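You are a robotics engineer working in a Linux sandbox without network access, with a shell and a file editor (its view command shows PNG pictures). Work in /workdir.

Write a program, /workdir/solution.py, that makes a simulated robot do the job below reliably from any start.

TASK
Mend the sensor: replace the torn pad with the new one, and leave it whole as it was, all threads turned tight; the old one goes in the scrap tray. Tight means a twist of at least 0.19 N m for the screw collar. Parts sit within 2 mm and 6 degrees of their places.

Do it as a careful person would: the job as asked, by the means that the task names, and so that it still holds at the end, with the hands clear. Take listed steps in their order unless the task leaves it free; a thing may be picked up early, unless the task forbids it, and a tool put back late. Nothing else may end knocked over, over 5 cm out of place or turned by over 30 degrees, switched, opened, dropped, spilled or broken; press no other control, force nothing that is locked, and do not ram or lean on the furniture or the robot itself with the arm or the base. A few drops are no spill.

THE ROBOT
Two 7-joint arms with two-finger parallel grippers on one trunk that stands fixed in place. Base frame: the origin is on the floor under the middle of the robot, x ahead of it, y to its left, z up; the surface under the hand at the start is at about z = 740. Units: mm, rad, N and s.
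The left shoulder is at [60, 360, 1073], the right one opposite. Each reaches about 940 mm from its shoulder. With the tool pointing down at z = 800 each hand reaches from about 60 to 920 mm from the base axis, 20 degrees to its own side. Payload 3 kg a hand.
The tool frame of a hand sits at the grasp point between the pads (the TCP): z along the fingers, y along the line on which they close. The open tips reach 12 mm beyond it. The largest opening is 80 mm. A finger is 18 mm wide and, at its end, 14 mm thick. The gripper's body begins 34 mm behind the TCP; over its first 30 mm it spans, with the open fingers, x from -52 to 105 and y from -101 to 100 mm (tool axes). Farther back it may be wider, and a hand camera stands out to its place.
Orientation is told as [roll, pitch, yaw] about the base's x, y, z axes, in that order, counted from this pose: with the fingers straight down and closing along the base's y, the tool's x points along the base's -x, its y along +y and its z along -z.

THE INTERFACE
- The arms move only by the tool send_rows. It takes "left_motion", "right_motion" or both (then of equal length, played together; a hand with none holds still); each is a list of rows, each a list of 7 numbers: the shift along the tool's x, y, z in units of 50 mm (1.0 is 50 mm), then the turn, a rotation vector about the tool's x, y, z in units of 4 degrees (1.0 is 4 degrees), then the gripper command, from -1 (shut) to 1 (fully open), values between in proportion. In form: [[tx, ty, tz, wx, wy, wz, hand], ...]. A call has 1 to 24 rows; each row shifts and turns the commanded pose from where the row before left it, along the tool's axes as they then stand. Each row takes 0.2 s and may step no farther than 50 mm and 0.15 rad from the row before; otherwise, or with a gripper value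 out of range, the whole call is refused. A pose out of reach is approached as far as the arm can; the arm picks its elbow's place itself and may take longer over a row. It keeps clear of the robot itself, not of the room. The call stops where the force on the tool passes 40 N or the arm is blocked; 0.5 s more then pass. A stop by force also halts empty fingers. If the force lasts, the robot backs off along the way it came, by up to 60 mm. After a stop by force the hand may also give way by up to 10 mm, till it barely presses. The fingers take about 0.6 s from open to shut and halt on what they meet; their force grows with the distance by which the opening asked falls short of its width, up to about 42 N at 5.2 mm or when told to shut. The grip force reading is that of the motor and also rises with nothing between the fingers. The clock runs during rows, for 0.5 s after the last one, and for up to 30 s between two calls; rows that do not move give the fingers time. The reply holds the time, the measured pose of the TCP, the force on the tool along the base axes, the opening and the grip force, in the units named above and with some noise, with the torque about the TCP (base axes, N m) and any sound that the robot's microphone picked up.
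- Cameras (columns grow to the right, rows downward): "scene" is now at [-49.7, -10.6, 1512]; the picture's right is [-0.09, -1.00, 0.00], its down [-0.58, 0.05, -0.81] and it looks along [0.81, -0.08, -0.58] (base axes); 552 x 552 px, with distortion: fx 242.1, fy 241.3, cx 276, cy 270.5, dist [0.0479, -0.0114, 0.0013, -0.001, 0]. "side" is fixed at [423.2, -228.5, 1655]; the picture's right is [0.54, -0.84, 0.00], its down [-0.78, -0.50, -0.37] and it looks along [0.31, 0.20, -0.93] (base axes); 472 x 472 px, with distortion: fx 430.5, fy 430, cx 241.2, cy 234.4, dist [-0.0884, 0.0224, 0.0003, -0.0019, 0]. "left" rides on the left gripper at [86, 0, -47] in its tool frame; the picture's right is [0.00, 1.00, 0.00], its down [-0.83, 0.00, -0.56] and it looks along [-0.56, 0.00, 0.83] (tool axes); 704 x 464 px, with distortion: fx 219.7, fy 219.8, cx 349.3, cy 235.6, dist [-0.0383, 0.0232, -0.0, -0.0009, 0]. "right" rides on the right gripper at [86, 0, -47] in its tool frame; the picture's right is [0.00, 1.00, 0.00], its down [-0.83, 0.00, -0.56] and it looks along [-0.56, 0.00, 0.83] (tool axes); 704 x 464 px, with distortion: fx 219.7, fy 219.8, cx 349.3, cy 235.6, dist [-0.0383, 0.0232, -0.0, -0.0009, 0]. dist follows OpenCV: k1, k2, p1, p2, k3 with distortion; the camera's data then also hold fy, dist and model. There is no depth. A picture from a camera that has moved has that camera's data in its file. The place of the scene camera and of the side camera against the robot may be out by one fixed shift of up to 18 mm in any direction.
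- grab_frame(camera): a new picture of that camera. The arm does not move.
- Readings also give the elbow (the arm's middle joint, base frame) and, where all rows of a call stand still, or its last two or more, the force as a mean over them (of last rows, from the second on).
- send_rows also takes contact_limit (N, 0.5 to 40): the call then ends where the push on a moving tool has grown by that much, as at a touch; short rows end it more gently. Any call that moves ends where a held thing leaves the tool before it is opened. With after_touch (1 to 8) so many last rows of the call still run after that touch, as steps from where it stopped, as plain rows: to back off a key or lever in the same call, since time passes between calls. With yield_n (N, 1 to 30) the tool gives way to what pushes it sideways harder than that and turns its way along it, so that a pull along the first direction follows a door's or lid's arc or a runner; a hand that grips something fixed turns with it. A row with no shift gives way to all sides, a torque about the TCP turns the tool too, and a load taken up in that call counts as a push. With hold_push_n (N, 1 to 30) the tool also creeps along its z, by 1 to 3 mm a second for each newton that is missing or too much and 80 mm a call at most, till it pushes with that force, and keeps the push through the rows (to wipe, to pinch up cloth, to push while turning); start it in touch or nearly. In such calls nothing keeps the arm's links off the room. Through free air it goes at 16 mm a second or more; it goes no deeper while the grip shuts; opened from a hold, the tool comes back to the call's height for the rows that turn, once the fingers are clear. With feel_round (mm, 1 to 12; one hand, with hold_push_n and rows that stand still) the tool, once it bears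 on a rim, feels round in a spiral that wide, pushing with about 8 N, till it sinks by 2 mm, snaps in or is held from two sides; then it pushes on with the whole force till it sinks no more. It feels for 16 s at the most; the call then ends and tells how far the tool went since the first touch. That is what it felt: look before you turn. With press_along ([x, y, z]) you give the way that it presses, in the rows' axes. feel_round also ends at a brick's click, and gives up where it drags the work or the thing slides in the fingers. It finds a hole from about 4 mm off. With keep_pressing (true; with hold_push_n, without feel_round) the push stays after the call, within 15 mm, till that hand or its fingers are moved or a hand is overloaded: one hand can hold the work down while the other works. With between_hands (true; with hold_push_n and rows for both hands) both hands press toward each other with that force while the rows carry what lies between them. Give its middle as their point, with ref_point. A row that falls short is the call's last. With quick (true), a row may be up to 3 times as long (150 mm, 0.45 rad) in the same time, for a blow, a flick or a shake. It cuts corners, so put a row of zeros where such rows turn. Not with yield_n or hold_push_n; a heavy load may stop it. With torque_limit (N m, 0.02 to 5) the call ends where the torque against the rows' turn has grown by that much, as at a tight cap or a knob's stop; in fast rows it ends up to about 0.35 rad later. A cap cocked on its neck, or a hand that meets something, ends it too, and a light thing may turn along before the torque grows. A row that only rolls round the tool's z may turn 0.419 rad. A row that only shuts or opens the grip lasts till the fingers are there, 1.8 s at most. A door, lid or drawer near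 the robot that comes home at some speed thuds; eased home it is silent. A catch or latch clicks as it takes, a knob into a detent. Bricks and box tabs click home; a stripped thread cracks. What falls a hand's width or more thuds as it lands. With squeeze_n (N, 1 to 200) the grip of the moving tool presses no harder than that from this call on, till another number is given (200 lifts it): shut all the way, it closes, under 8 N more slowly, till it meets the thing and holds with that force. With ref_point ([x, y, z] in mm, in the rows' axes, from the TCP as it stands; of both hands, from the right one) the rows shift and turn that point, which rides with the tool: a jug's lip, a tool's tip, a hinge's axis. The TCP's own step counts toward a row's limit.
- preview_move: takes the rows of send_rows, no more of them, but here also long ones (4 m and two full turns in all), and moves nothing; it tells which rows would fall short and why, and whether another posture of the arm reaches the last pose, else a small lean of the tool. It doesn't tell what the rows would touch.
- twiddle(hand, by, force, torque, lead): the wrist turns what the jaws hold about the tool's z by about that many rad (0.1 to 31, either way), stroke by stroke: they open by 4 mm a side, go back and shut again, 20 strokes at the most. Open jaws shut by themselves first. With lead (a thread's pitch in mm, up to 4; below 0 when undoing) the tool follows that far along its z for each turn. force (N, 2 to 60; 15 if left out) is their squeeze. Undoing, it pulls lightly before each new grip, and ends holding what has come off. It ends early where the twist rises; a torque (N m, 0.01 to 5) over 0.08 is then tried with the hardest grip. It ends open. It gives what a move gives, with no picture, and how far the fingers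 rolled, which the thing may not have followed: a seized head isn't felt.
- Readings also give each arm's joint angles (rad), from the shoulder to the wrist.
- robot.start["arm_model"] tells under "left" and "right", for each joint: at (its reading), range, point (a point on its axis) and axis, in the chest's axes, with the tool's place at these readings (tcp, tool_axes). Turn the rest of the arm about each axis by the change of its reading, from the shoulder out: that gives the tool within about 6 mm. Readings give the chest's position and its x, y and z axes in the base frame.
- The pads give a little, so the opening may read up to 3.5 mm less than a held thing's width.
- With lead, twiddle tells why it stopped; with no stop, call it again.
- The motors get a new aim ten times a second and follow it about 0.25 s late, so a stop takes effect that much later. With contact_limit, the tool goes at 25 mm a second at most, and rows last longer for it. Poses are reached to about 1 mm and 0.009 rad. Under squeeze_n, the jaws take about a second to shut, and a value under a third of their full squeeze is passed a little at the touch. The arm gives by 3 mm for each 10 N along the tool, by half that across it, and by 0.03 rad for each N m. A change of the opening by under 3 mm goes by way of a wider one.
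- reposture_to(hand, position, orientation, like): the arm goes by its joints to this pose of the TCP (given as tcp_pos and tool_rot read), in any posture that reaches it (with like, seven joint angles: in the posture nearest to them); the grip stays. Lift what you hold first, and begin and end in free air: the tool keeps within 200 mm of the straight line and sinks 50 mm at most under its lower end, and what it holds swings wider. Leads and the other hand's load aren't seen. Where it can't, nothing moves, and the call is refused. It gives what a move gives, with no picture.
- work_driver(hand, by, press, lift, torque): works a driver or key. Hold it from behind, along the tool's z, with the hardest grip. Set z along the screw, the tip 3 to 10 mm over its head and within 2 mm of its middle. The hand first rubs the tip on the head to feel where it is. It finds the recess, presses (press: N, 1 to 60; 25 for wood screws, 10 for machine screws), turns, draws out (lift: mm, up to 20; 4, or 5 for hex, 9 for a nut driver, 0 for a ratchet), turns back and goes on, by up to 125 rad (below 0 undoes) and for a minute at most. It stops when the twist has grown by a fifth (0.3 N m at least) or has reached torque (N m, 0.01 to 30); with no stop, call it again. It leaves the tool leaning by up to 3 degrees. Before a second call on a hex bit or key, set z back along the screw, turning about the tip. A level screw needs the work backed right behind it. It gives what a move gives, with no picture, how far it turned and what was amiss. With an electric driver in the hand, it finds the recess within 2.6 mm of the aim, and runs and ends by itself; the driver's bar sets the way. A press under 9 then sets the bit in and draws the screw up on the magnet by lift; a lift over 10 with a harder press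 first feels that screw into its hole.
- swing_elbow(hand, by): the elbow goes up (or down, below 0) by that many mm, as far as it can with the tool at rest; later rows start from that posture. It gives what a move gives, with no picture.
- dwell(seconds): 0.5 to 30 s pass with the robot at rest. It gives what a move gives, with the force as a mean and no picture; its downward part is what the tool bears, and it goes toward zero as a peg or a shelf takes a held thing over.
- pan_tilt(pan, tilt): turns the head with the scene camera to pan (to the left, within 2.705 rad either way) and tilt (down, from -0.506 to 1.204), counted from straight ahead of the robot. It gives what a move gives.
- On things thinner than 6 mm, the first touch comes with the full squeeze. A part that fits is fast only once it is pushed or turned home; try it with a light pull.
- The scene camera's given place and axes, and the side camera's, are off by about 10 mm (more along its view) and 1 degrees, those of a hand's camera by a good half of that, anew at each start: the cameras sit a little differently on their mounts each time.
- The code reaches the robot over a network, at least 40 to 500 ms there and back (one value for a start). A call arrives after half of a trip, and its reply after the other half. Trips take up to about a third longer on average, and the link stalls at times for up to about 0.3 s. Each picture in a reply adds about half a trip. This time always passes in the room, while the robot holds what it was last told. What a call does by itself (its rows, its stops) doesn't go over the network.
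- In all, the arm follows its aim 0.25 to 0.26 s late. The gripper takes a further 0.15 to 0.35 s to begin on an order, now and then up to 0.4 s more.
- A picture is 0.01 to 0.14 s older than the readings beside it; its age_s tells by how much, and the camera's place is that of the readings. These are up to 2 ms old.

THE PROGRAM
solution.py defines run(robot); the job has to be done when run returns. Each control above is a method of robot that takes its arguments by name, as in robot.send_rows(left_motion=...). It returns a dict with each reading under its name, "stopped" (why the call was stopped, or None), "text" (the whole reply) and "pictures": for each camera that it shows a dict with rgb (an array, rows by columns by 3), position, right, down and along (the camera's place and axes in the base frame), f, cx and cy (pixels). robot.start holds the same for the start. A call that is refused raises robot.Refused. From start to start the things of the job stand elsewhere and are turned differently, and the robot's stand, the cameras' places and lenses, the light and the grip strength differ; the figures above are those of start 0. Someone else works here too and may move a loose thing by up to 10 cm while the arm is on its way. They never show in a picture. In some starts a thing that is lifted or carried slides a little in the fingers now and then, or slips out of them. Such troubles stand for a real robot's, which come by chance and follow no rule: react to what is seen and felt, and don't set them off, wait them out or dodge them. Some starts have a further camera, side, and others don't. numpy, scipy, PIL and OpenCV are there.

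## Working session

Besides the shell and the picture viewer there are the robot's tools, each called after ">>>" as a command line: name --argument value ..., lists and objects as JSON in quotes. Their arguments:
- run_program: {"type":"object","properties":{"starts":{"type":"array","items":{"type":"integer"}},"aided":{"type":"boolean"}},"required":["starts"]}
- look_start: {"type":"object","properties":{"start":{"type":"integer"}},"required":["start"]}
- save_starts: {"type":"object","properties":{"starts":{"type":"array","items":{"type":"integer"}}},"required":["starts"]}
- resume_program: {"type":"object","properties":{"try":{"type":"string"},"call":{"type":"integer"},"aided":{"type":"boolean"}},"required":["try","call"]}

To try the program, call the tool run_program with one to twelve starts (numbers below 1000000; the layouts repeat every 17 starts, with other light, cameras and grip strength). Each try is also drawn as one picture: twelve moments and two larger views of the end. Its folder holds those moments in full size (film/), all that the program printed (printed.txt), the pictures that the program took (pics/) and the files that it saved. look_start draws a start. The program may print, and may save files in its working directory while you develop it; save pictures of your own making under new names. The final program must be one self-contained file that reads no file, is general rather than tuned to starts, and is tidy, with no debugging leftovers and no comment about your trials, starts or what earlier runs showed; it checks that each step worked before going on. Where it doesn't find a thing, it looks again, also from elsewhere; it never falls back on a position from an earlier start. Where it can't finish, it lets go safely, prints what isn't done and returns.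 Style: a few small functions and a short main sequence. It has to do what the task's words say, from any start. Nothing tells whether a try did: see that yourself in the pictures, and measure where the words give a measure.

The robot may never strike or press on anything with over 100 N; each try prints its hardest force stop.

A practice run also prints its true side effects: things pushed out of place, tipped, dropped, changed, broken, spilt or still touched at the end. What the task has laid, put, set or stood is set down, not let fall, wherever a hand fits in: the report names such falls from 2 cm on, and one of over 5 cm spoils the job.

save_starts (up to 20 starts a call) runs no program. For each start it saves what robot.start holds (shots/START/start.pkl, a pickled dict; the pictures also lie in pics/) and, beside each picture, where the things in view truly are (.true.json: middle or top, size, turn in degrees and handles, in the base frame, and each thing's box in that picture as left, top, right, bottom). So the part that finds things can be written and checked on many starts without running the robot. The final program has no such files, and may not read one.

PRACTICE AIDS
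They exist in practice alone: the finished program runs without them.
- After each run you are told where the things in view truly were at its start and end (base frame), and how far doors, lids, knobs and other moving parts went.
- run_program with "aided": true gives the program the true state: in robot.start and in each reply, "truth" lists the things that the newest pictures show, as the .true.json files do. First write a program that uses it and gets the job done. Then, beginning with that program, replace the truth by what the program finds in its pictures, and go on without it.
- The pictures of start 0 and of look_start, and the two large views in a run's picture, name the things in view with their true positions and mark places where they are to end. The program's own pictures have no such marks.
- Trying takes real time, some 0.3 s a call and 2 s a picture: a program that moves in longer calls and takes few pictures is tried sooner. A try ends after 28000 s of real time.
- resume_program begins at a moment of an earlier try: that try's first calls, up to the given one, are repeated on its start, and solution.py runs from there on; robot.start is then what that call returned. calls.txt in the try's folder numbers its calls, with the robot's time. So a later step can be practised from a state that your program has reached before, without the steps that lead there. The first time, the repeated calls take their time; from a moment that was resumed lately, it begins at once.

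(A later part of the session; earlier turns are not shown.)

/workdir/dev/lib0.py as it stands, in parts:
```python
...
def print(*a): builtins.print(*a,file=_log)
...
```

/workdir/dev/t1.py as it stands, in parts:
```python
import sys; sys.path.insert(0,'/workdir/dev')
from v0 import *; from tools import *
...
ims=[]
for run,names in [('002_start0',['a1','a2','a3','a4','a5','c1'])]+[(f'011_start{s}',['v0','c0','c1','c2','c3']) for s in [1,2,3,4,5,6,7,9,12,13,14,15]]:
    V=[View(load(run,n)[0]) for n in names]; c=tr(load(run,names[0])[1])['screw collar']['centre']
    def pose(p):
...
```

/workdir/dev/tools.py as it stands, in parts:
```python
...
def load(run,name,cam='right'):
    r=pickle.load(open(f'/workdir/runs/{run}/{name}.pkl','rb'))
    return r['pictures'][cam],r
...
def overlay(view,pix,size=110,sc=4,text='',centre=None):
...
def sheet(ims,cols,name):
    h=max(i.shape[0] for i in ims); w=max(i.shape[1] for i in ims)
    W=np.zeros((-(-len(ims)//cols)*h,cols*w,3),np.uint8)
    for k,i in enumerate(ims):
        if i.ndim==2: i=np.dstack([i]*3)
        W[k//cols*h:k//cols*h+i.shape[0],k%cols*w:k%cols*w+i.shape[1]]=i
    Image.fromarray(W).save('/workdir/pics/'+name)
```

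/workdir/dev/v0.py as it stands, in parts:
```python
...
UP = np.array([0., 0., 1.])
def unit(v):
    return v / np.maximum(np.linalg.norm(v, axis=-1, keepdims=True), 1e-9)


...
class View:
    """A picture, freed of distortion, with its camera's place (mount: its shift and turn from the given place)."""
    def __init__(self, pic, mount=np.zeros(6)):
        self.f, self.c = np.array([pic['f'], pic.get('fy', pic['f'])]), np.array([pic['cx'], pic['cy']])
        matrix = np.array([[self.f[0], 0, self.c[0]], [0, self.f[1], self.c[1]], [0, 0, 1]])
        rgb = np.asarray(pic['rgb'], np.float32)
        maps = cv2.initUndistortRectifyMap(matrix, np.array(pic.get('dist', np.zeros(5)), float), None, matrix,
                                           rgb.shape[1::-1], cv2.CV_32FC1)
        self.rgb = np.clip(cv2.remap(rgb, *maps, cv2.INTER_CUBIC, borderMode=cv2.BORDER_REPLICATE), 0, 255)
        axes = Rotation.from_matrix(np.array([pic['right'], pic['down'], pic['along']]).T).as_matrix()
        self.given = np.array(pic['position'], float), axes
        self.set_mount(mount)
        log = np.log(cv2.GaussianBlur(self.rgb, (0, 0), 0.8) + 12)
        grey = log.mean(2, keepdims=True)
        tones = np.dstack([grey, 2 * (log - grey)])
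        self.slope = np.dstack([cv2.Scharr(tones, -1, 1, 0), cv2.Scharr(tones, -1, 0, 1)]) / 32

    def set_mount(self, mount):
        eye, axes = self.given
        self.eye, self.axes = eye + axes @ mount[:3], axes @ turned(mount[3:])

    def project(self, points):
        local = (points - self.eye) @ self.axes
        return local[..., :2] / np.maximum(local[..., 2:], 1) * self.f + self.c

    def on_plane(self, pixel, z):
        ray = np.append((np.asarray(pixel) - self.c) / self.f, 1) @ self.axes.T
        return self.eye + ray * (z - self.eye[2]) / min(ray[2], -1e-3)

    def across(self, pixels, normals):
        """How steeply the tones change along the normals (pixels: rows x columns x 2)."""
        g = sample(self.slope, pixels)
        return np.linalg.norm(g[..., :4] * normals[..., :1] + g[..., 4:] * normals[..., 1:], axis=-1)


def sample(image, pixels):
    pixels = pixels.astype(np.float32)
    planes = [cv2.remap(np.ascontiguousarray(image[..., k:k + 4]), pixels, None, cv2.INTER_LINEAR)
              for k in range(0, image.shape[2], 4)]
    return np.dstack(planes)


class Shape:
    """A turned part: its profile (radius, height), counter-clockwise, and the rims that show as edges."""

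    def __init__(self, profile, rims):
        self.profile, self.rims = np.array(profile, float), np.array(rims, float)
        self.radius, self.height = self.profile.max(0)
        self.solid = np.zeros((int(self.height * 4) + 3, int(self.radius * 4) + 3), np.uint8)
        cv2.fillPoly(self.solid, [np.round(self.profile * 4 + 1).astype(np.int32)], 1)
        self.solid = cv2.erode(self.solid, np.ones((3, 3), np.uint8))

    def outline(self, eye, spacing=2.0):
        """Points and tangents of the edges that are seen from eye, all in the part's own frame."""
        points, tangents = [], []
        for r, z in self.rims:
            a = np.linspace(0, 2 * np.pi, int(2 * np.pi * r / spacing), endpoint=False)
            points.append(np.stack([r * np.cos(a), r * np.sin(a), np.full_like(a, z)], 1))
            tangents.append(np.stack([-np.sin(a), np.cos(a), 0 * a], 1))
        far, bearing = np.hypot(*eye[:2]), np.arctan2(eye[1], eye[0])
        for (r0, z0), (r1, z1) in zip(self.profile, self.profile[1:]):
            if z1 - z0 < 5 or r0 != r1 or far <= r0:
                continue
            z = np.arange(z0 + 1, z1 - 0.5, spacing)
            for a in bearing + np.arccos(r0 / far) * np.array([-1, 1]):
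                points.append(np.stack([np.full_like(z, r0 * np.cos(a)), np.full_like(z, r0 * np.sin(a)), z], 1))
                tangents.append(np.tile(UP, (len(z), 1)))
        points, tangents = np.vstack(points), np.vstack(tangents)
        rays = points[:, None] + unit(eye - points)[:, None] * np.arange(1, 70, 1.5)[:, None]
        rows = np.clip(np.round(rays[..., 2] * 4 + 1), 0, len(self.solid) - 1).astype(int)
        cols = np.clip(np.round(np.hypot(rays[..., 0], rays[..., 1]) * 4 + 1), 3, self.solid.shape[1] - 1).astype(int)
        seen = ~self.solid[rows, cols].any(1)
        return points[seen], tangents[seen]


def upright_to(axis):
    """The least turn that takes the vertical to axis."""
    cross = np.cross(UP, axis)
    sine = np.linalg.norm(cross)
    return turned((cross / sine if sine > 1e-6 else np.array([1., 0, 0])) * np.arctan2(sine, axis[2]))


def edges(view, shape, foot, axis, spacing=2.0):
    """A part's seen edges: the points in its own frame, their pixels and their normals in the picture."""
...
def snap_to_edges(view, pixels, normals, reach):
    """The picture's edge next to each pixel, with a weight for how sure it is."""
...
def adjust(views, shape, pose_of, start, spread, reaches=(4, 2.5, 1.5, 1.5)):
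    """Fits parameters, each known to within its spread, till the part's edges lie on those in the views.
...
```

View /workdir/pics/m1.png

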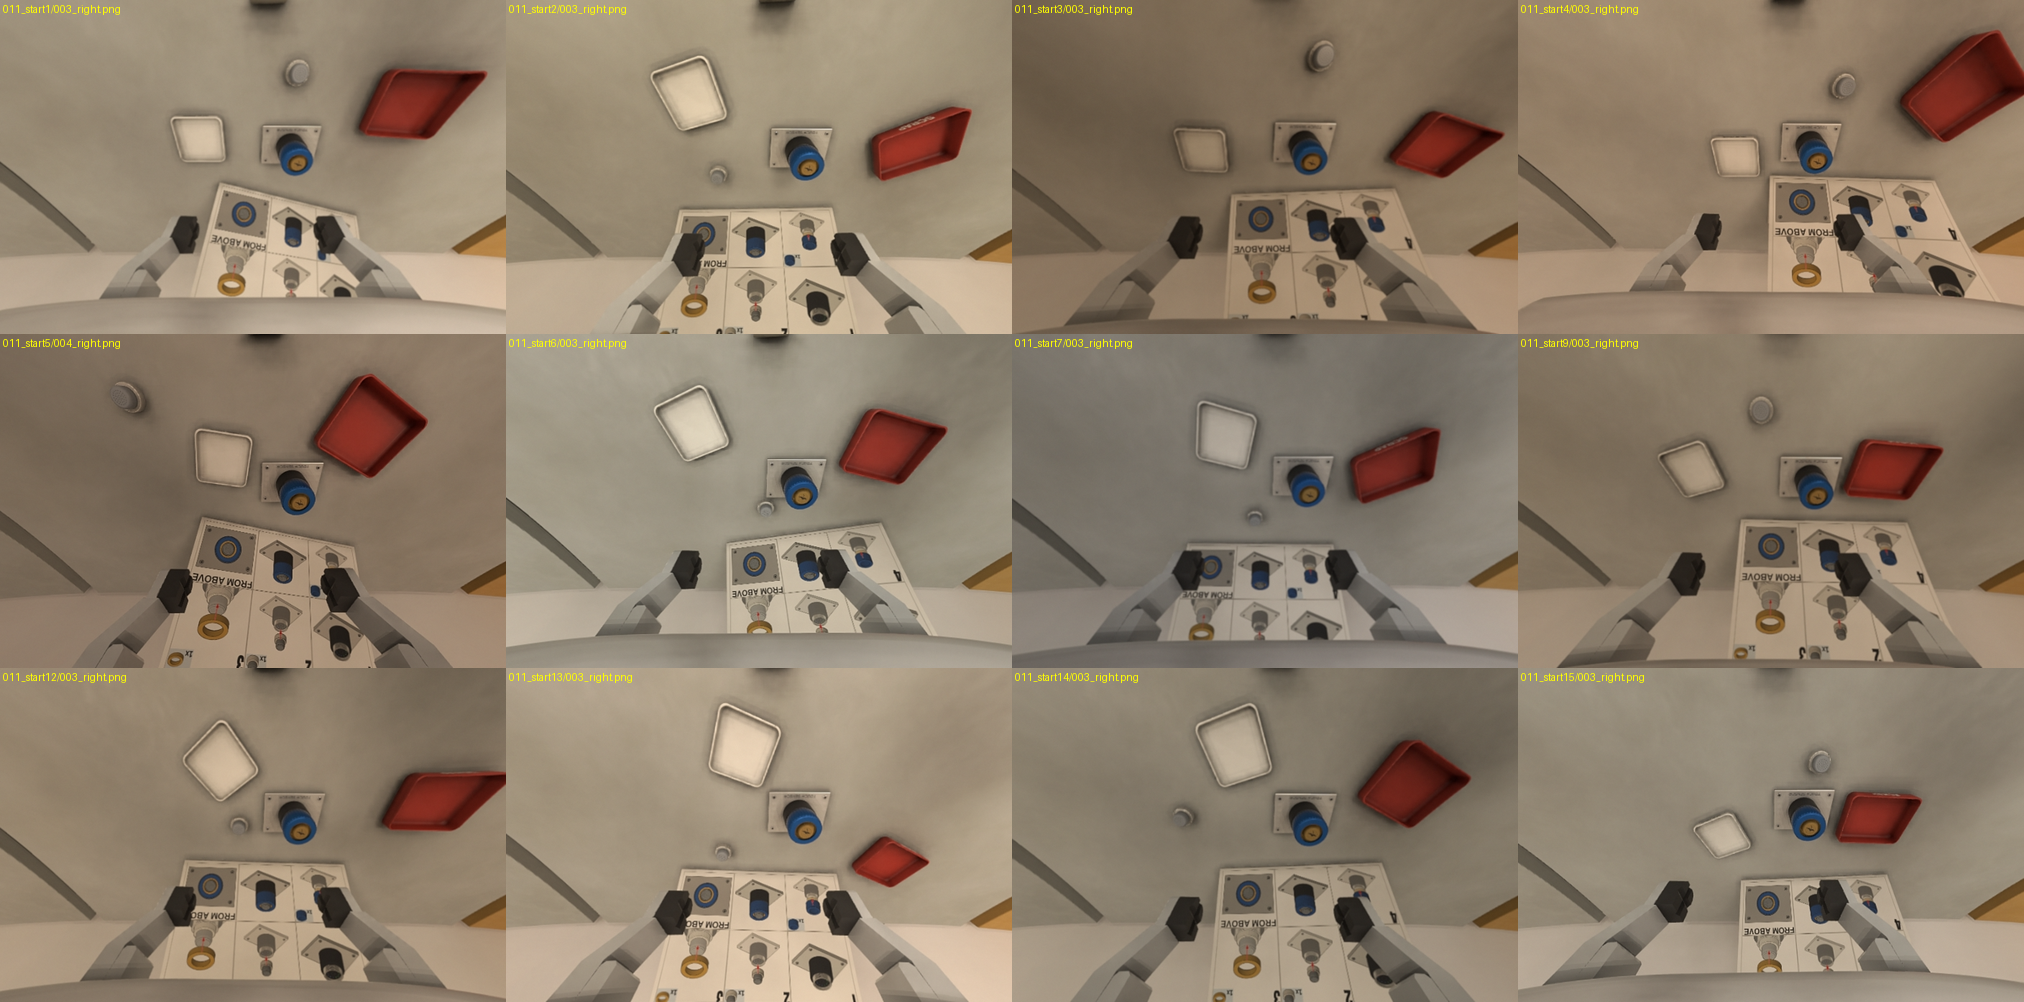

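View /workdir/pics/m2.png

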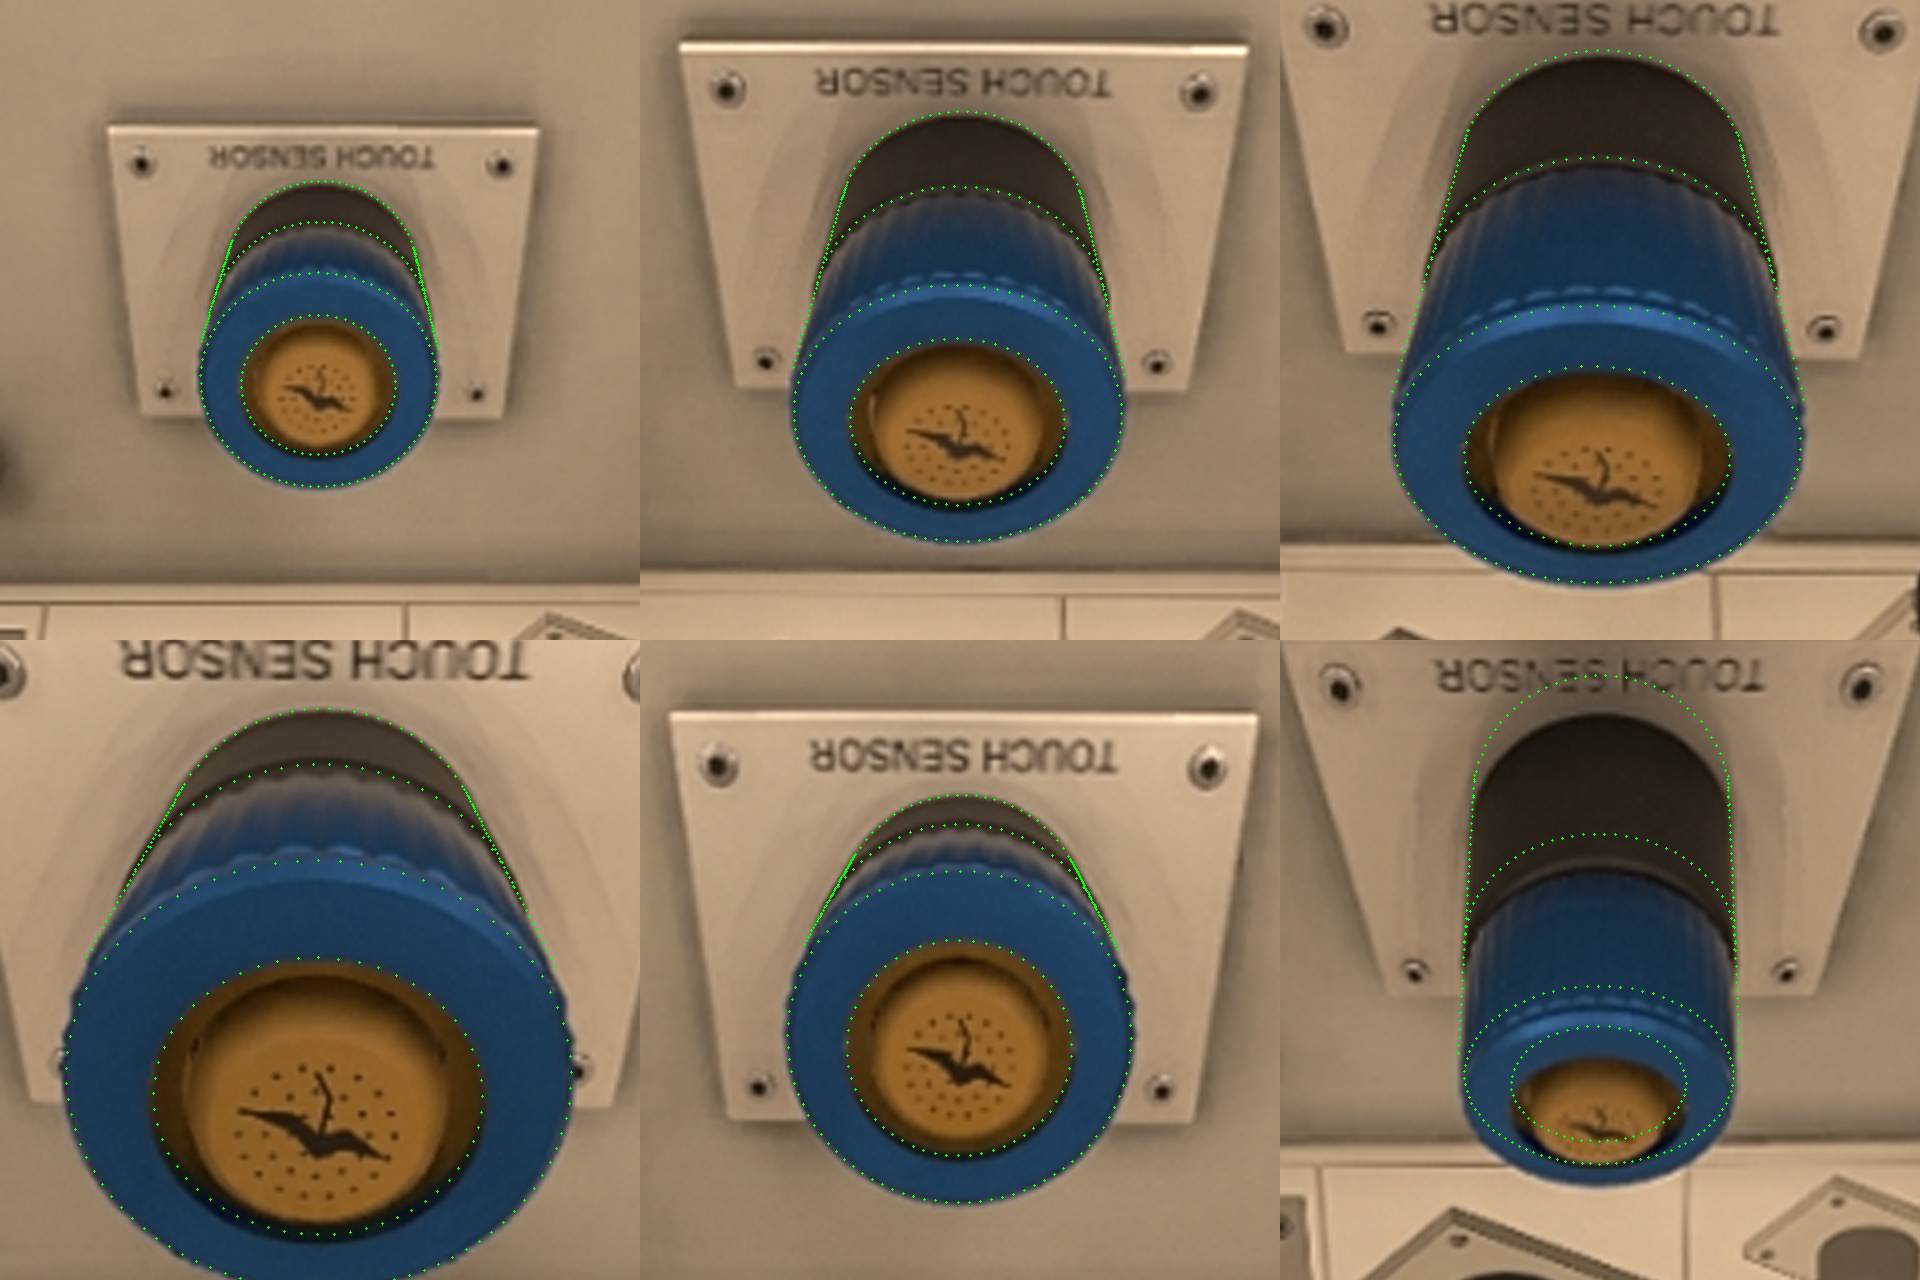

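```bash
cd /workdir; python3 - <<'E'
s=open('dev/v0.py').read()
a=s.index('class Shape:'); b=s.index('def upright_to')
s=s[:a]+'''class Shape:
    """A turned part: its profile (radius, height), counter-clockwise, and the corners that always show as edges."""

    def __init__(self, profile, marked):
        self.profile, self.marked = np.array(profile, float), marked
        self.radius, self.height = self.profile.max(0)
        self.solid = np.zeros((int(self.height * 4) + 4, int(self.radius * 4) + 4), np.uint8)
        cv2.fillPoly(self.solid, [np.round(self.profile * 4 + 1).astype(np.int32)], 1)
        self.solid = cv2.erode(self.solid, np.ones((3, 3), np.uint8))

    def outline(self, eye, spacing):
        """Points and tangents of the edges that are seen from eye, all in the part's own frame."""
        far, bearing = np.hypot(*eye[:2]), np.arctan2(eye[1], eye[0])
        sides = np.roll(self.profile, -1, 0) - self.profile
        points, tangents = [], []
        for k, (r, z) in enumerate(self.profile):
            a = np.linspace(0, 2 * np.pi, int(2 * np.pi * r / spacing), endpoint=False)
            facing = [dz * (far * np.cos(a - bearing) - r) - dr * (eye[2] - z) for dr, dz in sides[[k - 1, k]]]
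            a = a[(facing[0] * facing[1] < 0) | (k in self.marked)]
            points.append(np.stack([r * np.cos(a), r * np.sin(a), np.full_like(a, z)], 1))
            tangents.append(np.stack([-np.sin(a), np.cos(a), 0 * a], 1))
            if sides[k, 1] > 5 and far > r:
                heights = z + np.arange(1, sides[k, 1] - 0.5, spacing * np.linalg.norm(eye) / far)
                for a in bearing + np.arccos(r / far) * np.array([-1, 1]):
                    points.append([r * np.cos(a), r * np.sin(a), 0] + heights[:, None] * UP)
                    tangents.append(np.tile(UP, (len(heights), 1)))
        points, tangents = np.vstack(points), np.vstack(tangents)
        rays = points[:, None] + unit(eye - points)[:, None] * np.arange(1, 70, 1.5)[:, None]
        rows = np.clip(np.round(rays[..., 2] * 4 + 1), 0, len(self.solid) - 1).astype(int)
        cols = np.clip(np.round(np.hypot(rays[..., 0], rays[..., 1]) * 4 + 1), 3, self.solid.shape[1] - 1).astype(int)
        seen = ~self.solid[rows, cols].any(1)
        return points[seen], tangents[seen]


'''+s[b:]
open('dev/v0.py','w').write(s)
E
cat > dev/t2.py <<'E'
import sys; sys.path.insert(0,'/workdir/dev')
from v0 import *; from tools import *
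def sensor(g):
    rh,zp,rc,zc,ch,ri=g
    return Shape([(0,zp),(rh,zp),(rh,zc-.01),(rc,zc),(rc,79-ch),(rc-ch,79),(ri,79),(ri,75),(14,75),(14,79),(13,81),(11,82),(0,82)],[1,3,6])
def calib(V,S,c,init=None):
    if init is None:
        feet=[]
        for v in V:
            v.set_mount(np.zeros(6))
            best=max((adjust([v],S,lambda p:(p,UP),np.array([c[0],c[1],740])+d,[8,8,8],(10,6,4,2)) for d in np.vstack([np.zeros(3),np.eye(3)*5,-np.eye(3)*5])),key=lambda r:r[1])
            feet.append((best[0]-v.eye)@v.axes)
        def res(p):
            for v in V: v.set_mount(p[2:])
            return np.concatenate([*[(np.array([*p[:2],740])-v.eye)@v.axes-f for v,f in zip(V,feet)],p[2:]/[5,5,5,.01,.01,.01]])
        init=optimize.least_squares(res,[c[0],c[1],0,0,0,0,0,0],x_scale=[1,1,1,1,1,.002,.002,.002]).x
    def pose(p):
        for v in V: v.set_mount(p[2:])
        return np.array([*p[:2],740]),UP
    return adjust(V,S,pose,init,[10,10,5,5,5,.01,.01,.01],(3,2,1.5,1.5))
if __name__=='__main__':
    D=[]
    for run,names in [('002_start0',['a1','a2','a3','a4','a5','c1'])]+[(f'011_start{s}',['v0','c0','c1','c2','c3']) for s in [1,2,3,4,5,6,7,9,12,13,14,15]]:
        D.append([run,[View(load(run,n)[0]) for n in names],tr(load(run,names[0])[1])['screw collar']['centre'],None])
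    g=np.array([29,6,28.8,46,1.5,18.])
    for it in range(4):
        S=sensor(g); A=[];B=[]
        for d in D:
            d[3],sc=calib(d[1],S,d[2],d[3]); p=d[3]
            if it==3: print(d[0],np.round(p[:2]-d[2][:2],2),np.round(p[2:5],1),np.round(np.degrees(p[5:]),2),round(sc,2))
            foot=np.array([*p[:2],740])
            for v in d[1]:
                pts,pix,nrm=edges(v,S,foot,UP); f,w=snap_to_edges(v,pix,nrm,2)
                rad=unit(pts*[1,1,0]); 
                jr=((v.project(pts+foot+rad*.1)-pix)*nrm).sum(1)*10; jz=((v.project(pts+foot+UP*.1)-pix)*nrm).sum(1)*10
                A.append(np.c_[np.hypot(pts[:,0],pts[:,1]),pts[:,2],jr,jz,((f-pix)*nrm).sum(1),w])
        A=np.vstack(A); out={}
        for k,(r,z) in enumerate(S.profile):
            m=(abs(A[:,0]-r)<.01)&(abs(A[:,1]-z)<.005)
            if m.sum()>20:
                a=A[m]; w=a[:,5]/(1+a[:,4]**2); J=a[:,2:4]
                out[k]=np.linalg.solve((J.T*w)@J+np.eye(2)*5,(J.T*w)@a[:,4]); print('  corner',k,r,z,m.sum(),np.round(out[k],2),'rms',np.round(np.sqrt((w*a[:,4]**2).sum()/w.sum()),2))
        for nm,m in [('housing wall',(A[:,1]>g[1]+.5)&(A[:,1]<g[3]-.4)),('collar wall',(A[:,1]>g[3]+.5)&(A[:,1]<77)&(A[:,0]>20))]:
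            a=A[m]; w=a[:,5]/(1+a[:,4]**2); out[nm]=(w*a[:,2]*a[:,4]).sum()/(w*a[:,2]**2).sum(); print('  ',nm,round(out[nm],2))
        g[0]+=out['housing wall']; g[1]+=out[1][1]; g[3]+=out[3][1]; g[5]+=out[6][0]; g[2]+=out['collar wall']; print(g)
    pickle.dump({d[0]:d[3] for d in D},open('dev/mounts.pkl','wb'))
    sheet([overlay(v,edges(v,S,np.array([*D[0][3][:2],740]),UP)[1],160,4) for v in D[0][1]],3,'m2.png')
E
python3 dev/t2.py
```

```text
  corner 1 29.0 6.0 2556 [0.37 1.33] rms 0.53
  corner 2 29.0 45.99 314 [-0.03  0.1 ] rms 0.9
  corner 3 28.8 46.0 2563 [0.14 0.78] rms 0.63
  corner 4 28.8 77.5 2515 [-0.59  0.28] rms 0.84
  corner 5 27.3 79.0 1010 [-0.28  0.24] rms 0.33
  corner 6 18.0 79.0 3696 [0.03 0.03] rms 0.59
  corner 8 14.0 75.0 123 [0.11 0.12] rms 0.76
  corner 9 14.0 79.0 635 [-0.    0.52] rms 0.69
  corner 10 13.0 81.0 868 [-0.01 -0.04] rms 1.01
   housing wall 0.34
   collar wall -0.13
[29.34320468  7.33358719 28.67464805 46.77748897  1.5        18.03118643]
  corner 1 29.343204683762114 7.333587194312289 2633 [0.17 0.91] rms 0.44
  corner 2 29.343204683762114 46.767488971778235 448 [-0.03 -0.69] rms 0.87
  corner 3 28.674648051524752 46.77748897177823 2470 [0.16 0.46] rms 0.53
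  corner 4 28.674648051524752 77.5 2514 [-0.67  0.36] rms 0.84
  corner 5 27.174648051524752 79.0 1009 [-0.31  0.28] rms 0.41
  corner 6 18.031186431747756 79.0 3696 [-0.02  0.06] rms 0.56
  corner 8 14.0 75.0 124 [0.11 0.13] rms 0.68
  corner 9 14.0 79.0 637 [0.01 0.54] rms 0.69
  corner 10 13.0 81.0 866 [0.13 0.14] rms 1.0
   housing wall 0.27
   collar wall -0.13
[29.6117188   8.24773156 28.5463917  47.23871966  1.5        18.00684614]
  corner 1 29.611718795072644 8.247731563012763 2662 [0.02 0.48] rms 0.37
  corner 2 29.611718795072644 47.22871966467509 595 [-0.16 -0.76] rms 0.79
  corner 3 28.546391696323617 47.23871966467509 2542 [0.18 0.21] rms 0.56
  corner 4 28.546391696323617 77.5 2501 [-0.61  0.26] rms 0.85
  corner 5 27.046391696323617 79.0 992 [-0.19  0.19] rms 0.34
  corner 6 18.00684614364343 79.0 3696 [-0.06  0.1 ] rms 0.57
  corner 8 14.0 75.0 122 [0.08 0.09] rms 0.66
  corner 9 14.0 79.0 645 [0.04 0.46] rms 0.69
  corner 10 13.0 81.0 861 [0.28 0.26] rms 1.14
   housing wall 0.06
   collar wall -0.11
[29.67157894  8.73219349 28.4343647  47.45252181  1.5        17.94812869]
002_start0 [-0.47 -2.16] [ -1.5  -1.7 -10.7] [-0.02 -0.35 -0.43] 0.96
011_start1 [-0.11  0.33] [ -4.6   2.1 -11. ] [-0.16  0.42 -0.31] 0.96
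011_start2 [-0.28 -0.64] [-6.8 -4.4 -0.3] [0.25 0.02 0.15] 0.96
011_start3 [-0.55 -0.36] [-3.4  5.   1.3] [-0.35  0.42 -0.73] 0.96
011_start4 [ 0.39 -0.63] [ -6.    0.8 -12.7] [-1.14 -0.07 -1.03] 0.96
011_start5 [-0.51  0.02] [-3.9 -4.5  1.9] [0.31 0.33 0.07] 0.96
011_start6 [ 0.79 -0.55] [-1.7  3.4 -9. ] [0.35 0.08 0.22] 0.96
011_start7 [-0.48 -0.67] [-1.4  3.7 -5.6] [-0.13  0.1  -0.14] 0.96
011_start9 [0.33 0.13] [-0.7  3.6  2.2] [-0.48 -0.04 -0.44] 0.96
011_start12 [0.71 0.13] [-3.1  2.2 -4.5] [-0.07 -0.43 -0.41] 0.96
011_start13 [-0.07 -0.5 ] [0.2 3.4 3.5] [ 0.37 -0.27 -0.22] 0.96
011_start14 [0.44 0.26] [-3.4 -1.   3.8] [-0.15  0.06 -0.3 ] 0.96
011_start15 [1.75 2.91] [ 1.2 -1.3 -6.2] [-1.35  1.74  1.74] 0.53
  corner 1 29.671578935999378 8.732193487663926 2513 [-0.03  0.23] rms 0.33
  corner 2 29.671578935999378 47.44252181426995 607 [-0.22 -0.75] rms 0.83
  corner 3 28.434364698881875 47.45252181426995 2446 [0.27 0.32] rms 0.58
  corner 4 28.434364698881875 77.5 2508 [-0.56  0.24] rms 0.81
  corner 5 26.934364698881875 79.0 983 [-0.2   0.23] rms 0.32
  corner 6 17.948128685806694 79.0 3696 [-0.06  0.11] rms 0.58
  corner 8 14.0 75.0 123 [0.06 0.09] rms 0.63
  corner 9 14.0 79.0 648 [0.04 0.46] rms 0.69
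  corner 10 13.0 81.0 856 [0.45 0.17] rms 1.27
   housing wall -0.02
   collar wall -0.09
[29.6507031   8.96169648 28.34679767 47.77506247  1.5        17.88987193]
```

View /workdir/pics/m2.png

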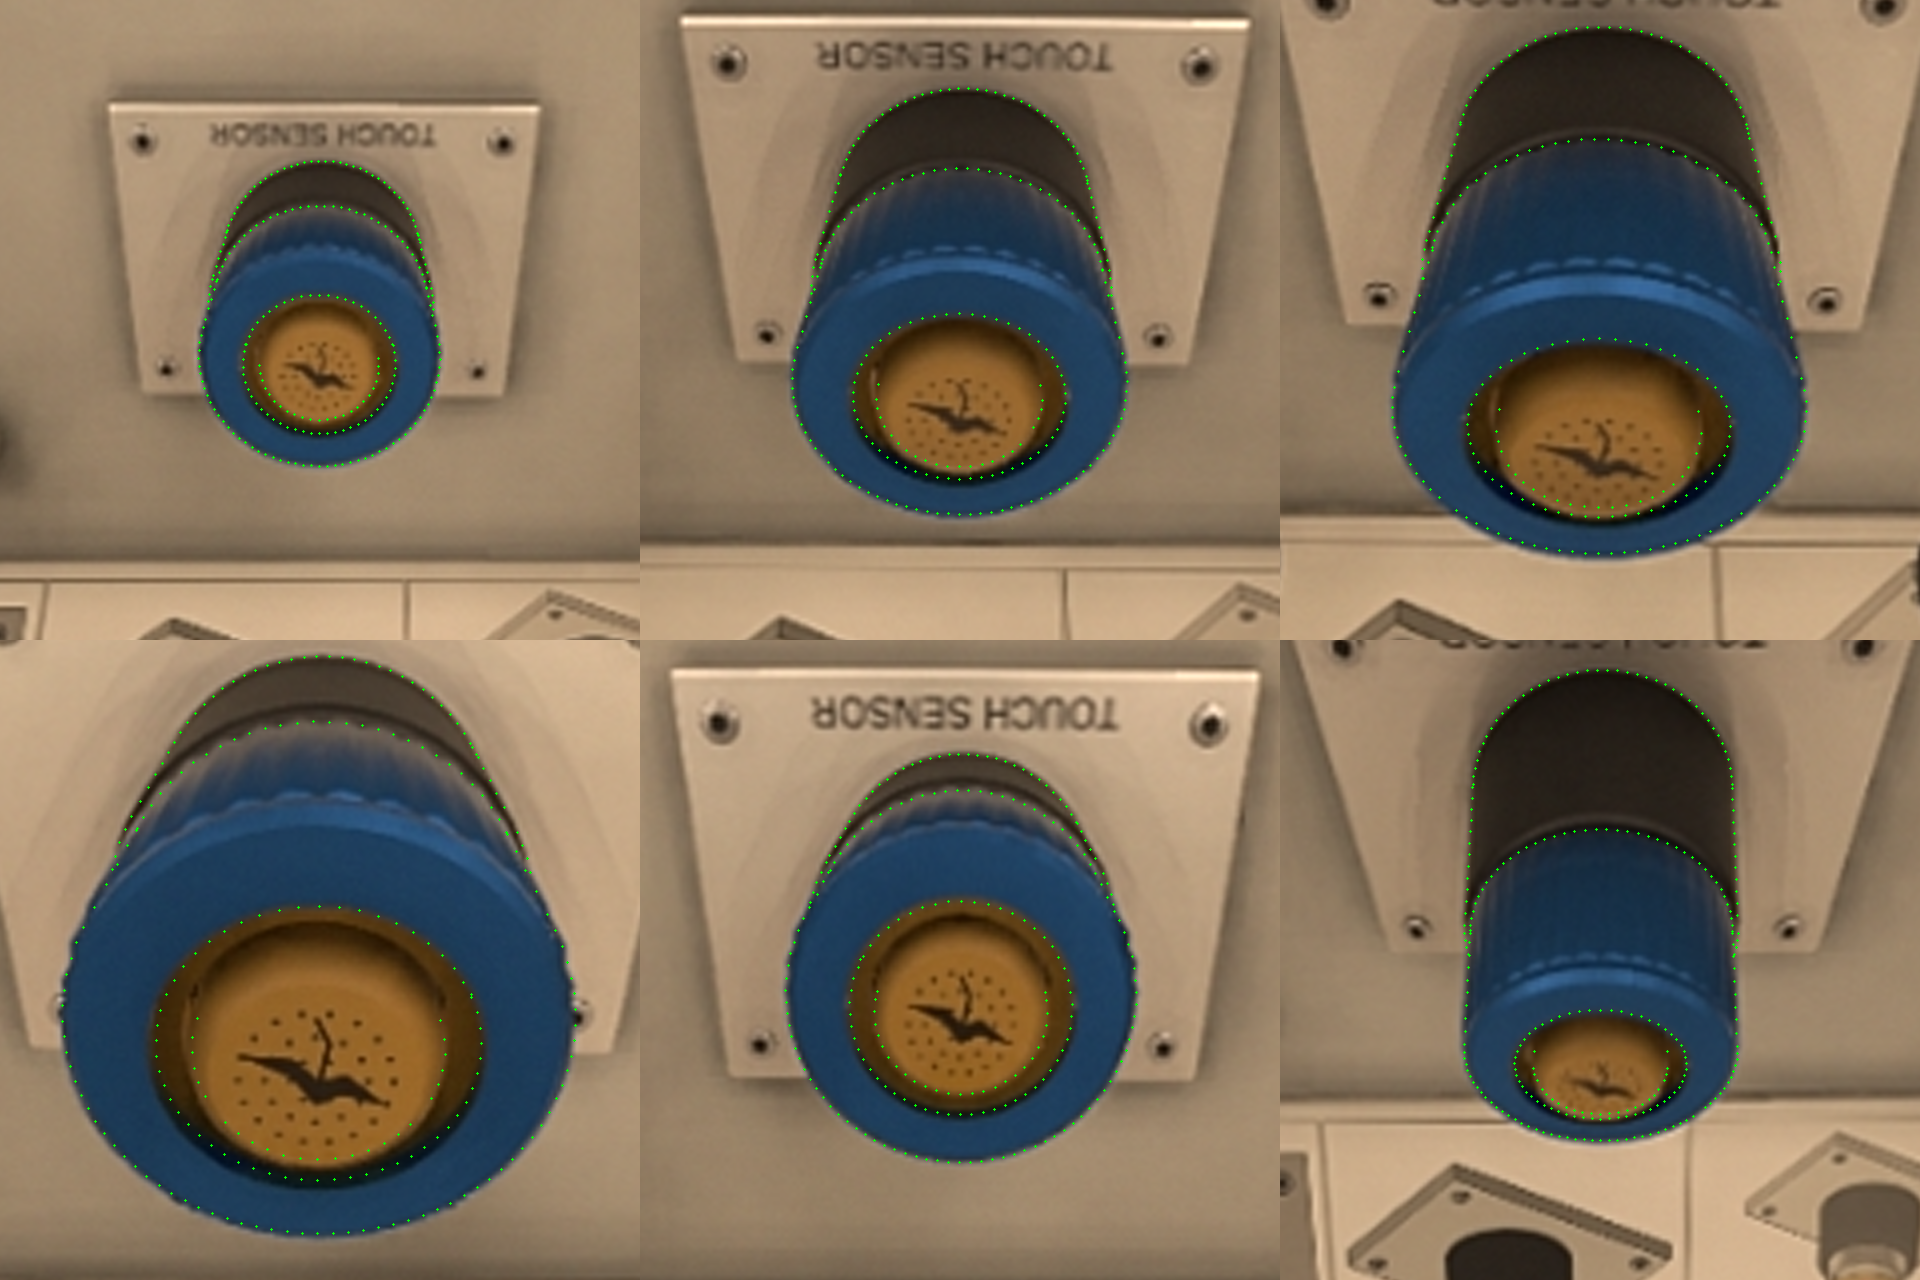

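```bash
cd /workdir; python3 - <<'E'
s=open('dev/v0.py').read()
a=s.index("        log = np.log(cv2.Gauss"); b=s.index("    def set_mount")
s=s[:a]+'''        soft = cv2.GaussianBlur(self.rgb, (0, 0), 0.7)
        grey = soft.mean(2, keepdims=True)
        tones = np.dstack([grey, 2 * (soft - grey)])
        level = 32 * (cv2.GaussianBlur(grey, (0, 0), 6)[..., None] + 12)
        self.slope = [cv2.Scharr(tones, -1, 1, 0) / level, cv2.Scharr(tones, -1, 0, 1) / level]

'''+s[b:]
s=s.replace('''        g = sample(self.slope, pixels)
        return np.linalg.norm(g[..., :4] * normals[..., :1] + g[..., 4:] * normals[..., 1:], axis=-1)
''','''        gx, gy = (sample(slope, pixels) for slope in self.slope)
        return np.linalg.norm(gx * normals[..., :1] + gy * normals[..., 1:], axis=-1)
''')
a=s.index("def sample("); b=s.index("class Shape")
s=s[:a]+'''def sample(image, pixels):
    return cv2.remap(image, pixels.astype(np.float32), None, cv2.INTER_LINEAR)


'''+s[b:]
s+='''

def candidates(view, shape, axis, near, within, count):
    """The places of a part's foot, at the height of near and within so many mm of it, that suit the edges best."""
    gx, gy = view.slope
    xx, yy, xy = (cv2.GaussianBlur((a * b).sum(2), (0, 0), 0.8) for a, b in ((gx, gx), (gy, gy), (gx, gy)))
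    grain = np.dstack([xx - yy, 2 * xy]) / (xx + yy + 0.015 ** 2)[..., None]
    rows, cols = xx.shape
    tile, rim = 20, 200
    windows = np.lib.stride_tricks.sliding_window_view(np.pad(grain, ((rim, rim), (rim, rim), (0, 0))), (tile, tile), (0, 1))
    scores = np.zeros((rows + tile, cols + tile), np.float32)
    for v in range(0, rows, tile):
        for u in range(0, cols, tile):
            foot = view.on_plane((u + tile / 2, v + tile / 2), near[2])
            scale = np.linalg.norm(foot - view.eye) / view.f[0]
            if np.linalg.norm(foot - near) > within + min(tile * scale, 40) or scale > 5:
                continue
            _, pixels, n = edges(view, shape, foot, axis, max(2.0, 2 * scale))
            corner = np.clip(np.round(pixels - tile / 2).astype(int) + rim, 0, [cols + rim, rows + rim])
            wanted = np.stack([n[:, 0] ** 2 - n[:, 1] ** 2, 2 * n[:, 0] * n[:, 1]], 1) / len(n)
            scores[v:v + tile, u:u + tile] = np.tensordot(wanted, windows[corner[:, 1], corner[:, 0]], 2)
    peaks = np.argwhere((scores == ndimage.maximum_filter(scores, 7)) & (scores > 0.15))
    peaks = sorted(peaks, key=lambda p: -scores[tuple(p)])
    return [(view.on_plane(p[::-1], near[2]),scores[tuple(p)]) for p in peaks[:count]]
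'''
open('dev/v0.py','w').write(s)
E
cat > dev/t3.py <<'E'
import sys; sys.path.insert(0,'/workdir/dev')
from v0 import *; from tools import *
import time
def sensor(g):
    rh,zp,rc,zc,ch,ri=g
    return Shape([(0,zp),(rh,zp),(rh,44.5),(rh-1.2,46),(rc,zc),(rc,79-ch),(rc-ch,79),(ri,79),(ri,75),(14.5,75),(14.5,79),(13.5,81),(11.5,82),(0,82)],[1,4,7])
def calib(V,S,c,init=None,intr=False):
    if init is None:
        feet=[]
        for v in V:
            v.set_mount(np.zeros(6))
            best=max((adjust([v],S,lambda p:(p,UP),f,[8,8,8],(6,4,2,2)) for dz in (-8,0,8) for f,_ in candidates(v,S,UP,np.array([c[0],c[1],740+dz]),25,1)),key=lambda r:r[1])
            feet.append((best[0]-v.eye)@v.axes)
        def res(p):
            for v in V: v.set_mount(p[2:])
            return np.concatenate([*[(np.array([*p[:2],740])-v.eye)@v.axes-f for v,f in zip(V,feet)],p[2:]/[5,5,5,.01,.01,.01]])
        init=optimize.least_squares(res,[c[0],c[1],0,0,0,0,0,0],x_scale=[1,1,1,1,1,.002,.002,.002]).x
    f0=V[0].f.copy(); c0=V[0].c.copy()
    def pose(p):
        for v in V:
            v.set_mount(p[2:8])
            if intr: v.f=f0*(1+p[8]); v.c=c0+p[9:11]
        return np.array([*p[:2],740]),UP
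    fix=0.01 if len(V)==6 else 10
    if fix<1: init[:2]=c[:2]
    return adjust(V,S,pose,list(init)+[0,0,0]*intr,[fix,fix,5,5,5,.01,.01,.01]+[.02,3,3]*intr,(3,2,1.5,1.5))
if __name__=='__main__':
    D=[]
    for run,names in [('002_start0',['a1','a2','a3','a4','a5','c1'])]+[(f'011_start{s}',['v0','c0','c1','c2','c3']) for s in [1,2,3,4,5,6,7,9,12,13,14,15]]:
        D.append([run,[View(load(run,n)[0]) for n in names],tr(load(run,names[0])[1])['screw collar']['centre'],None])
    g=np.array([30,9,28.8,47,2,18.])
    for it in range(4):
        S=sensor(g); A=[];B=[]
        for d in D:
            d[3],sc=calib(d[1],S,d[2],d[3]); p=d[3]
            foot=np.array([*p[:2],740])
            if it==3: print(d[0],np.round(p[:2]-d[2][:2],2),np.round(p[2:5],1),np.round(np.degrees(p[5:]),2),round(sc,2),[np.round(adjust([v],S,lambda q:(q,UP),foot,[3,3,3],(2,1.5))[0]-foot,1).tolist() for v in d[1]])
            for v in d[1]:
                pts,pix,nrm=edges(v,S,foot,UP); f,w=snap_to_edges(v,pix,nrm,2)
                rad=unit(pts*[1,1,0]); 
                jr=((v.project(pts+foot+rad*.1)-pix)*nrm).sum(1)*10; jz=((v.project(pts+foot+UP*.1)-pix)*nrm).sum(1)*10
                A.append(np.c_[np.hypot(pts[:,0],pts[:,1]),pts[:,2],jr,jz,((f-pix)*nrm).sum(1),w])
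        A=np.vstack(A); out={}
        for k,(r,z) in enumerate(S.profile):
            m=(abs(A[:,0]-r)<.01)&(abs(A[:,1]-z)<.005)
            if m.sum()>20:
                a=A[m]; w=a[:,5]/(1+a[:,4]**2); J=a[:,2:4]
                out[k]=np.linalg.solve((J.T*w)@J+np.eye(2)*5,(J.T*w)@a[:,4])
                if it==3: print('  corner',k,r,z,m.sum(),np.round(out[k],2),'rms',np.round(np.sqrt((w*a[:,4]**2).sum()/w.sum()),2))
        for nm,m in [('housing wall',(A[:,1]>g[1]+.5)&(A[:,1]<44)),('collar wall',(A[:,1]>g[3]+.5)&(A[:,1]<76.5)&(A[:,0]>20))]:
            a=A[m]; w=a[:,5]/(1+a[:,4]**2); out[nm]=(w*a[:,2]*a[:,4]).sum()/(w*a[:,2]**2).sum()
        g[0]+=out['housing wall']; g[1]+=out[1][1]; g[3]+=out[4][1]; g[5]+=out[7][0]; g[2]+=out['collar wall']; print(np.round(g,2))
    pickle.dump({d[0]:d[3] for d in D},open('dev/mounts.pkl','wb'))
    for d in D:
        p,sc=calib(d[1],S,d[2],d[3],True); print(d[0],np.round(p[:2]-d[2][:2],2),np.round(p[8:],3))
E
python3 dev/t3.py
```

```text
[29.85  8.63 28.77 47.9   2.   18.17]
[29.76  8.64 28.7  48.25  2.   18.21]
[29.69  8.68 28.64 48.37  2.   18.2 ]
002_start0 [-0. -0.] [ 0.9 -1.7 -9.2] [-0.04 -0.45 -0.41] 0.97 [[0.3, -0.1, -1.3], [0.0, -0.0, -0.1], [-0.1, 0.1, 0.3], [0.0, -0.1, 0.1], [0.0, 0.1, -1.1], [0.3, -0.1, 0.8]]
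011_start1 [-0.16  0.35] [-4.4  2.1 -9.8] [-0.1   0.35 -0.27] 0.97 [[1.9, 1.4, -3.4], [0.3, -0.1, -2.0], [0.0, 0.0, 0.1], [0.1, -0.0, -0.1], [0.1, -0.1, -0.0]]
011_start2 [-0.29 -0.63] [-6.8 -4.6  0.6] [0.23 0.   0.1 ] 0.96 [[1.3, 0.8, -2.5], [0.4, 0.0, -1.3], [0.0, -0.1, 0.2], [-0.1, -0.0, -0.0], [0.0, 0.0, 0.1]]
011_start3 [-0.54 -0.28] [-3.3  4.5  2.1] [-0.43  0.41 -0.7 ] 0.97 [[1.4, 1.1, -3.5], [0.5, 0.0, -1.8], [0.1, 0.1, -0.1], [-0.2, -0.0, 0.1], [-0.1, 0.1, 0.3]]
011_start4 [ 0.35 -0.65] [ -5.8   1.1 -11.4] [-0.93 -0.16 -0.7 ] 0.96 [[1.1, 0.9, -3.0], [0.7, 0.5, -1.5], [-0.0, -0.1, 0.2], [-0.1, -0.1, 0.1], [0.0, -0.1, -0.1]]
011_start5 [-0.54  0.07] [-3.8 -4.3  2.7] [0.4  0.3  0.03] 0.96 [[0.9, 0.5, -1.6], [0.3, 0.1, -1.1], [0.0, -0.1, 0.2], [0.1, 0.0, -0.2], [0.0, 0.0, 0.1]]
011_start6 [ 0.78 -0.49] [-1.7  3.3 -7.8] [0.41 0.12 0.05] 0.96 [[1.3, 0.7, -2.4], [0.3, -0.1, -1.1], [-0.1, -0.3, 0.2], [0.2, 0.0, -0.0], [-0.1, 0.0, -0.0]]
011_start7 [-0.53 -0.58] [-1.3  3.4 -4.4] [-0.15  0.1  -0.1 ] 0.97 [[1.7, 1.3, -3.9], [0.3, 0.0, -1.8], [0.0, -0.0, 0.2], [-0.1, 0.0, 0.1], [0.1, -0.1, -0.1]]
011_start9 [0.44 0.21] [-0.4  3.6  3.5] [-0.42 -0.12 -0.5 ] 0.96 [[1.5, 1.1, -3.3], [0.2, 0.1, -2.2], [0.2, -0.0, 0.1], [0.0, 0.2, -0.2], [0.0, -0.3, -0.0]]
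011_start12 [0.65 0.13] [-3.1  2.4 -3.4] [ 0.06 -0.4  -0.4 ] 0.97 [[1.4, 1.0, -3.2], [0.4, 0.1, -1.5], [-0.1, 0.1, -0.0], [0.0, -0.2, 0.0], [-0.0, 0.2, 0.2]]
011_start13 [-0.14 -0.47] [0.3 3.3 4.3] [ 0.42 -0.31 -0.14] 0.97 [[1.1, 0.8, -2.6], [0.6, 0.1, -1.3], [-0.1, -0.1, 0.1], [-0.0, -0.0, 0.2], [-0.1, 0.2, 0.1]]
011_start14 [0.4  0.24] [-3.2 -0.8  4.8] [-0.05 -0.01 -0.32] 0.96 [[1.6, 1.0, -2.8], [0.1, -0.3, -1.5], [0.0, 0.1, 0.2], [0.0, -0.0, -0.1], [0.1, -0.0, -0.0]]
011_start15 [-0.29  0.74] [ 8.3  7.2 -0.8] [-0.08  0.69  0.14] 0.96 [[0.9, 0.5, -2.2], [0.3, 0.0, -1.2], [-0.2, -0.2, 0.5], [0.1, -0.2, 0.0], [0.0, 0.1, 0.0]]
  corner 1 29.687943813878046 8.675077399228881 2521 [-0.04  0.04] rms 0.23
  corner 2 29.687943813878046 44.5 548 [-0.03 -0.6 ] rms 0.45
  corner 3 28.487943813878047 46.0 40 [ 0.01 -0.  ] rms 0.65
  corner 4 28.641965339830602 48.371519801298774 2384 [ 0.14 -0.01] rms 0.54
  corner 5 28.641965339830602 77.0 2526 [-0.58  0.27] rms 0.69
  corner 6 26.641965339830602 79.0 969 [-0.16  0.14] rms 0.26
  corner 7 18.20202057728293 79.0 3762 [-0.02  0.01] rms 0.42
  corner 8 18.20202057728293 75.0 25 [-0.04 -0.  ] rms 0.24
  corner 9 14.5 75.0 128 [-0.1   0.01] rms 0.74
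  corner 10 14.5 79.0 689 [-0.31 -0.17] rms 0.91
  corner 11 13.5 81.0 889 [-0.12  0.48] rms 0.62
[29.64  8.71 28.59 48.36  2.   18.18]
002_start0 [-0. -0.] [-0.011 -0.236 -2.357]
011_start1 [-0.17  0.35] [-0.012  2.442  0.869]
011_start2 [-0.29 -0.63] [-0.015  1.064 -0.558]
011_start3 [-0.57 -0.31] [-0.016  2.153 -1.711]
011_start4 [ 0.32 -0.63] [-0.016  1.728 -2.136]
011_start5 [-0.54  0.07] [-0.01   0.578 -0.401]
011_start6 [ 0.77 -0.5 ] [-0.011  1.365 -0.136]
011_start7 [-0.57 -0.6 ] [-0.016  2.034 -0.672]
011_start9 [0.42 0.16] [-0.014  2.25   0.004]
011_start12 [0.63 0.15] [-0.013  1.706 -1.104]
011_start13 [-0.13 -0.46] [-0.017  1.169 -0.959]
011_start14 [0.41 0.23] [-0.01   1.936  0.234]
011_start15 [-0.29  0.73] [-0.01   0.934 -1.089]
```

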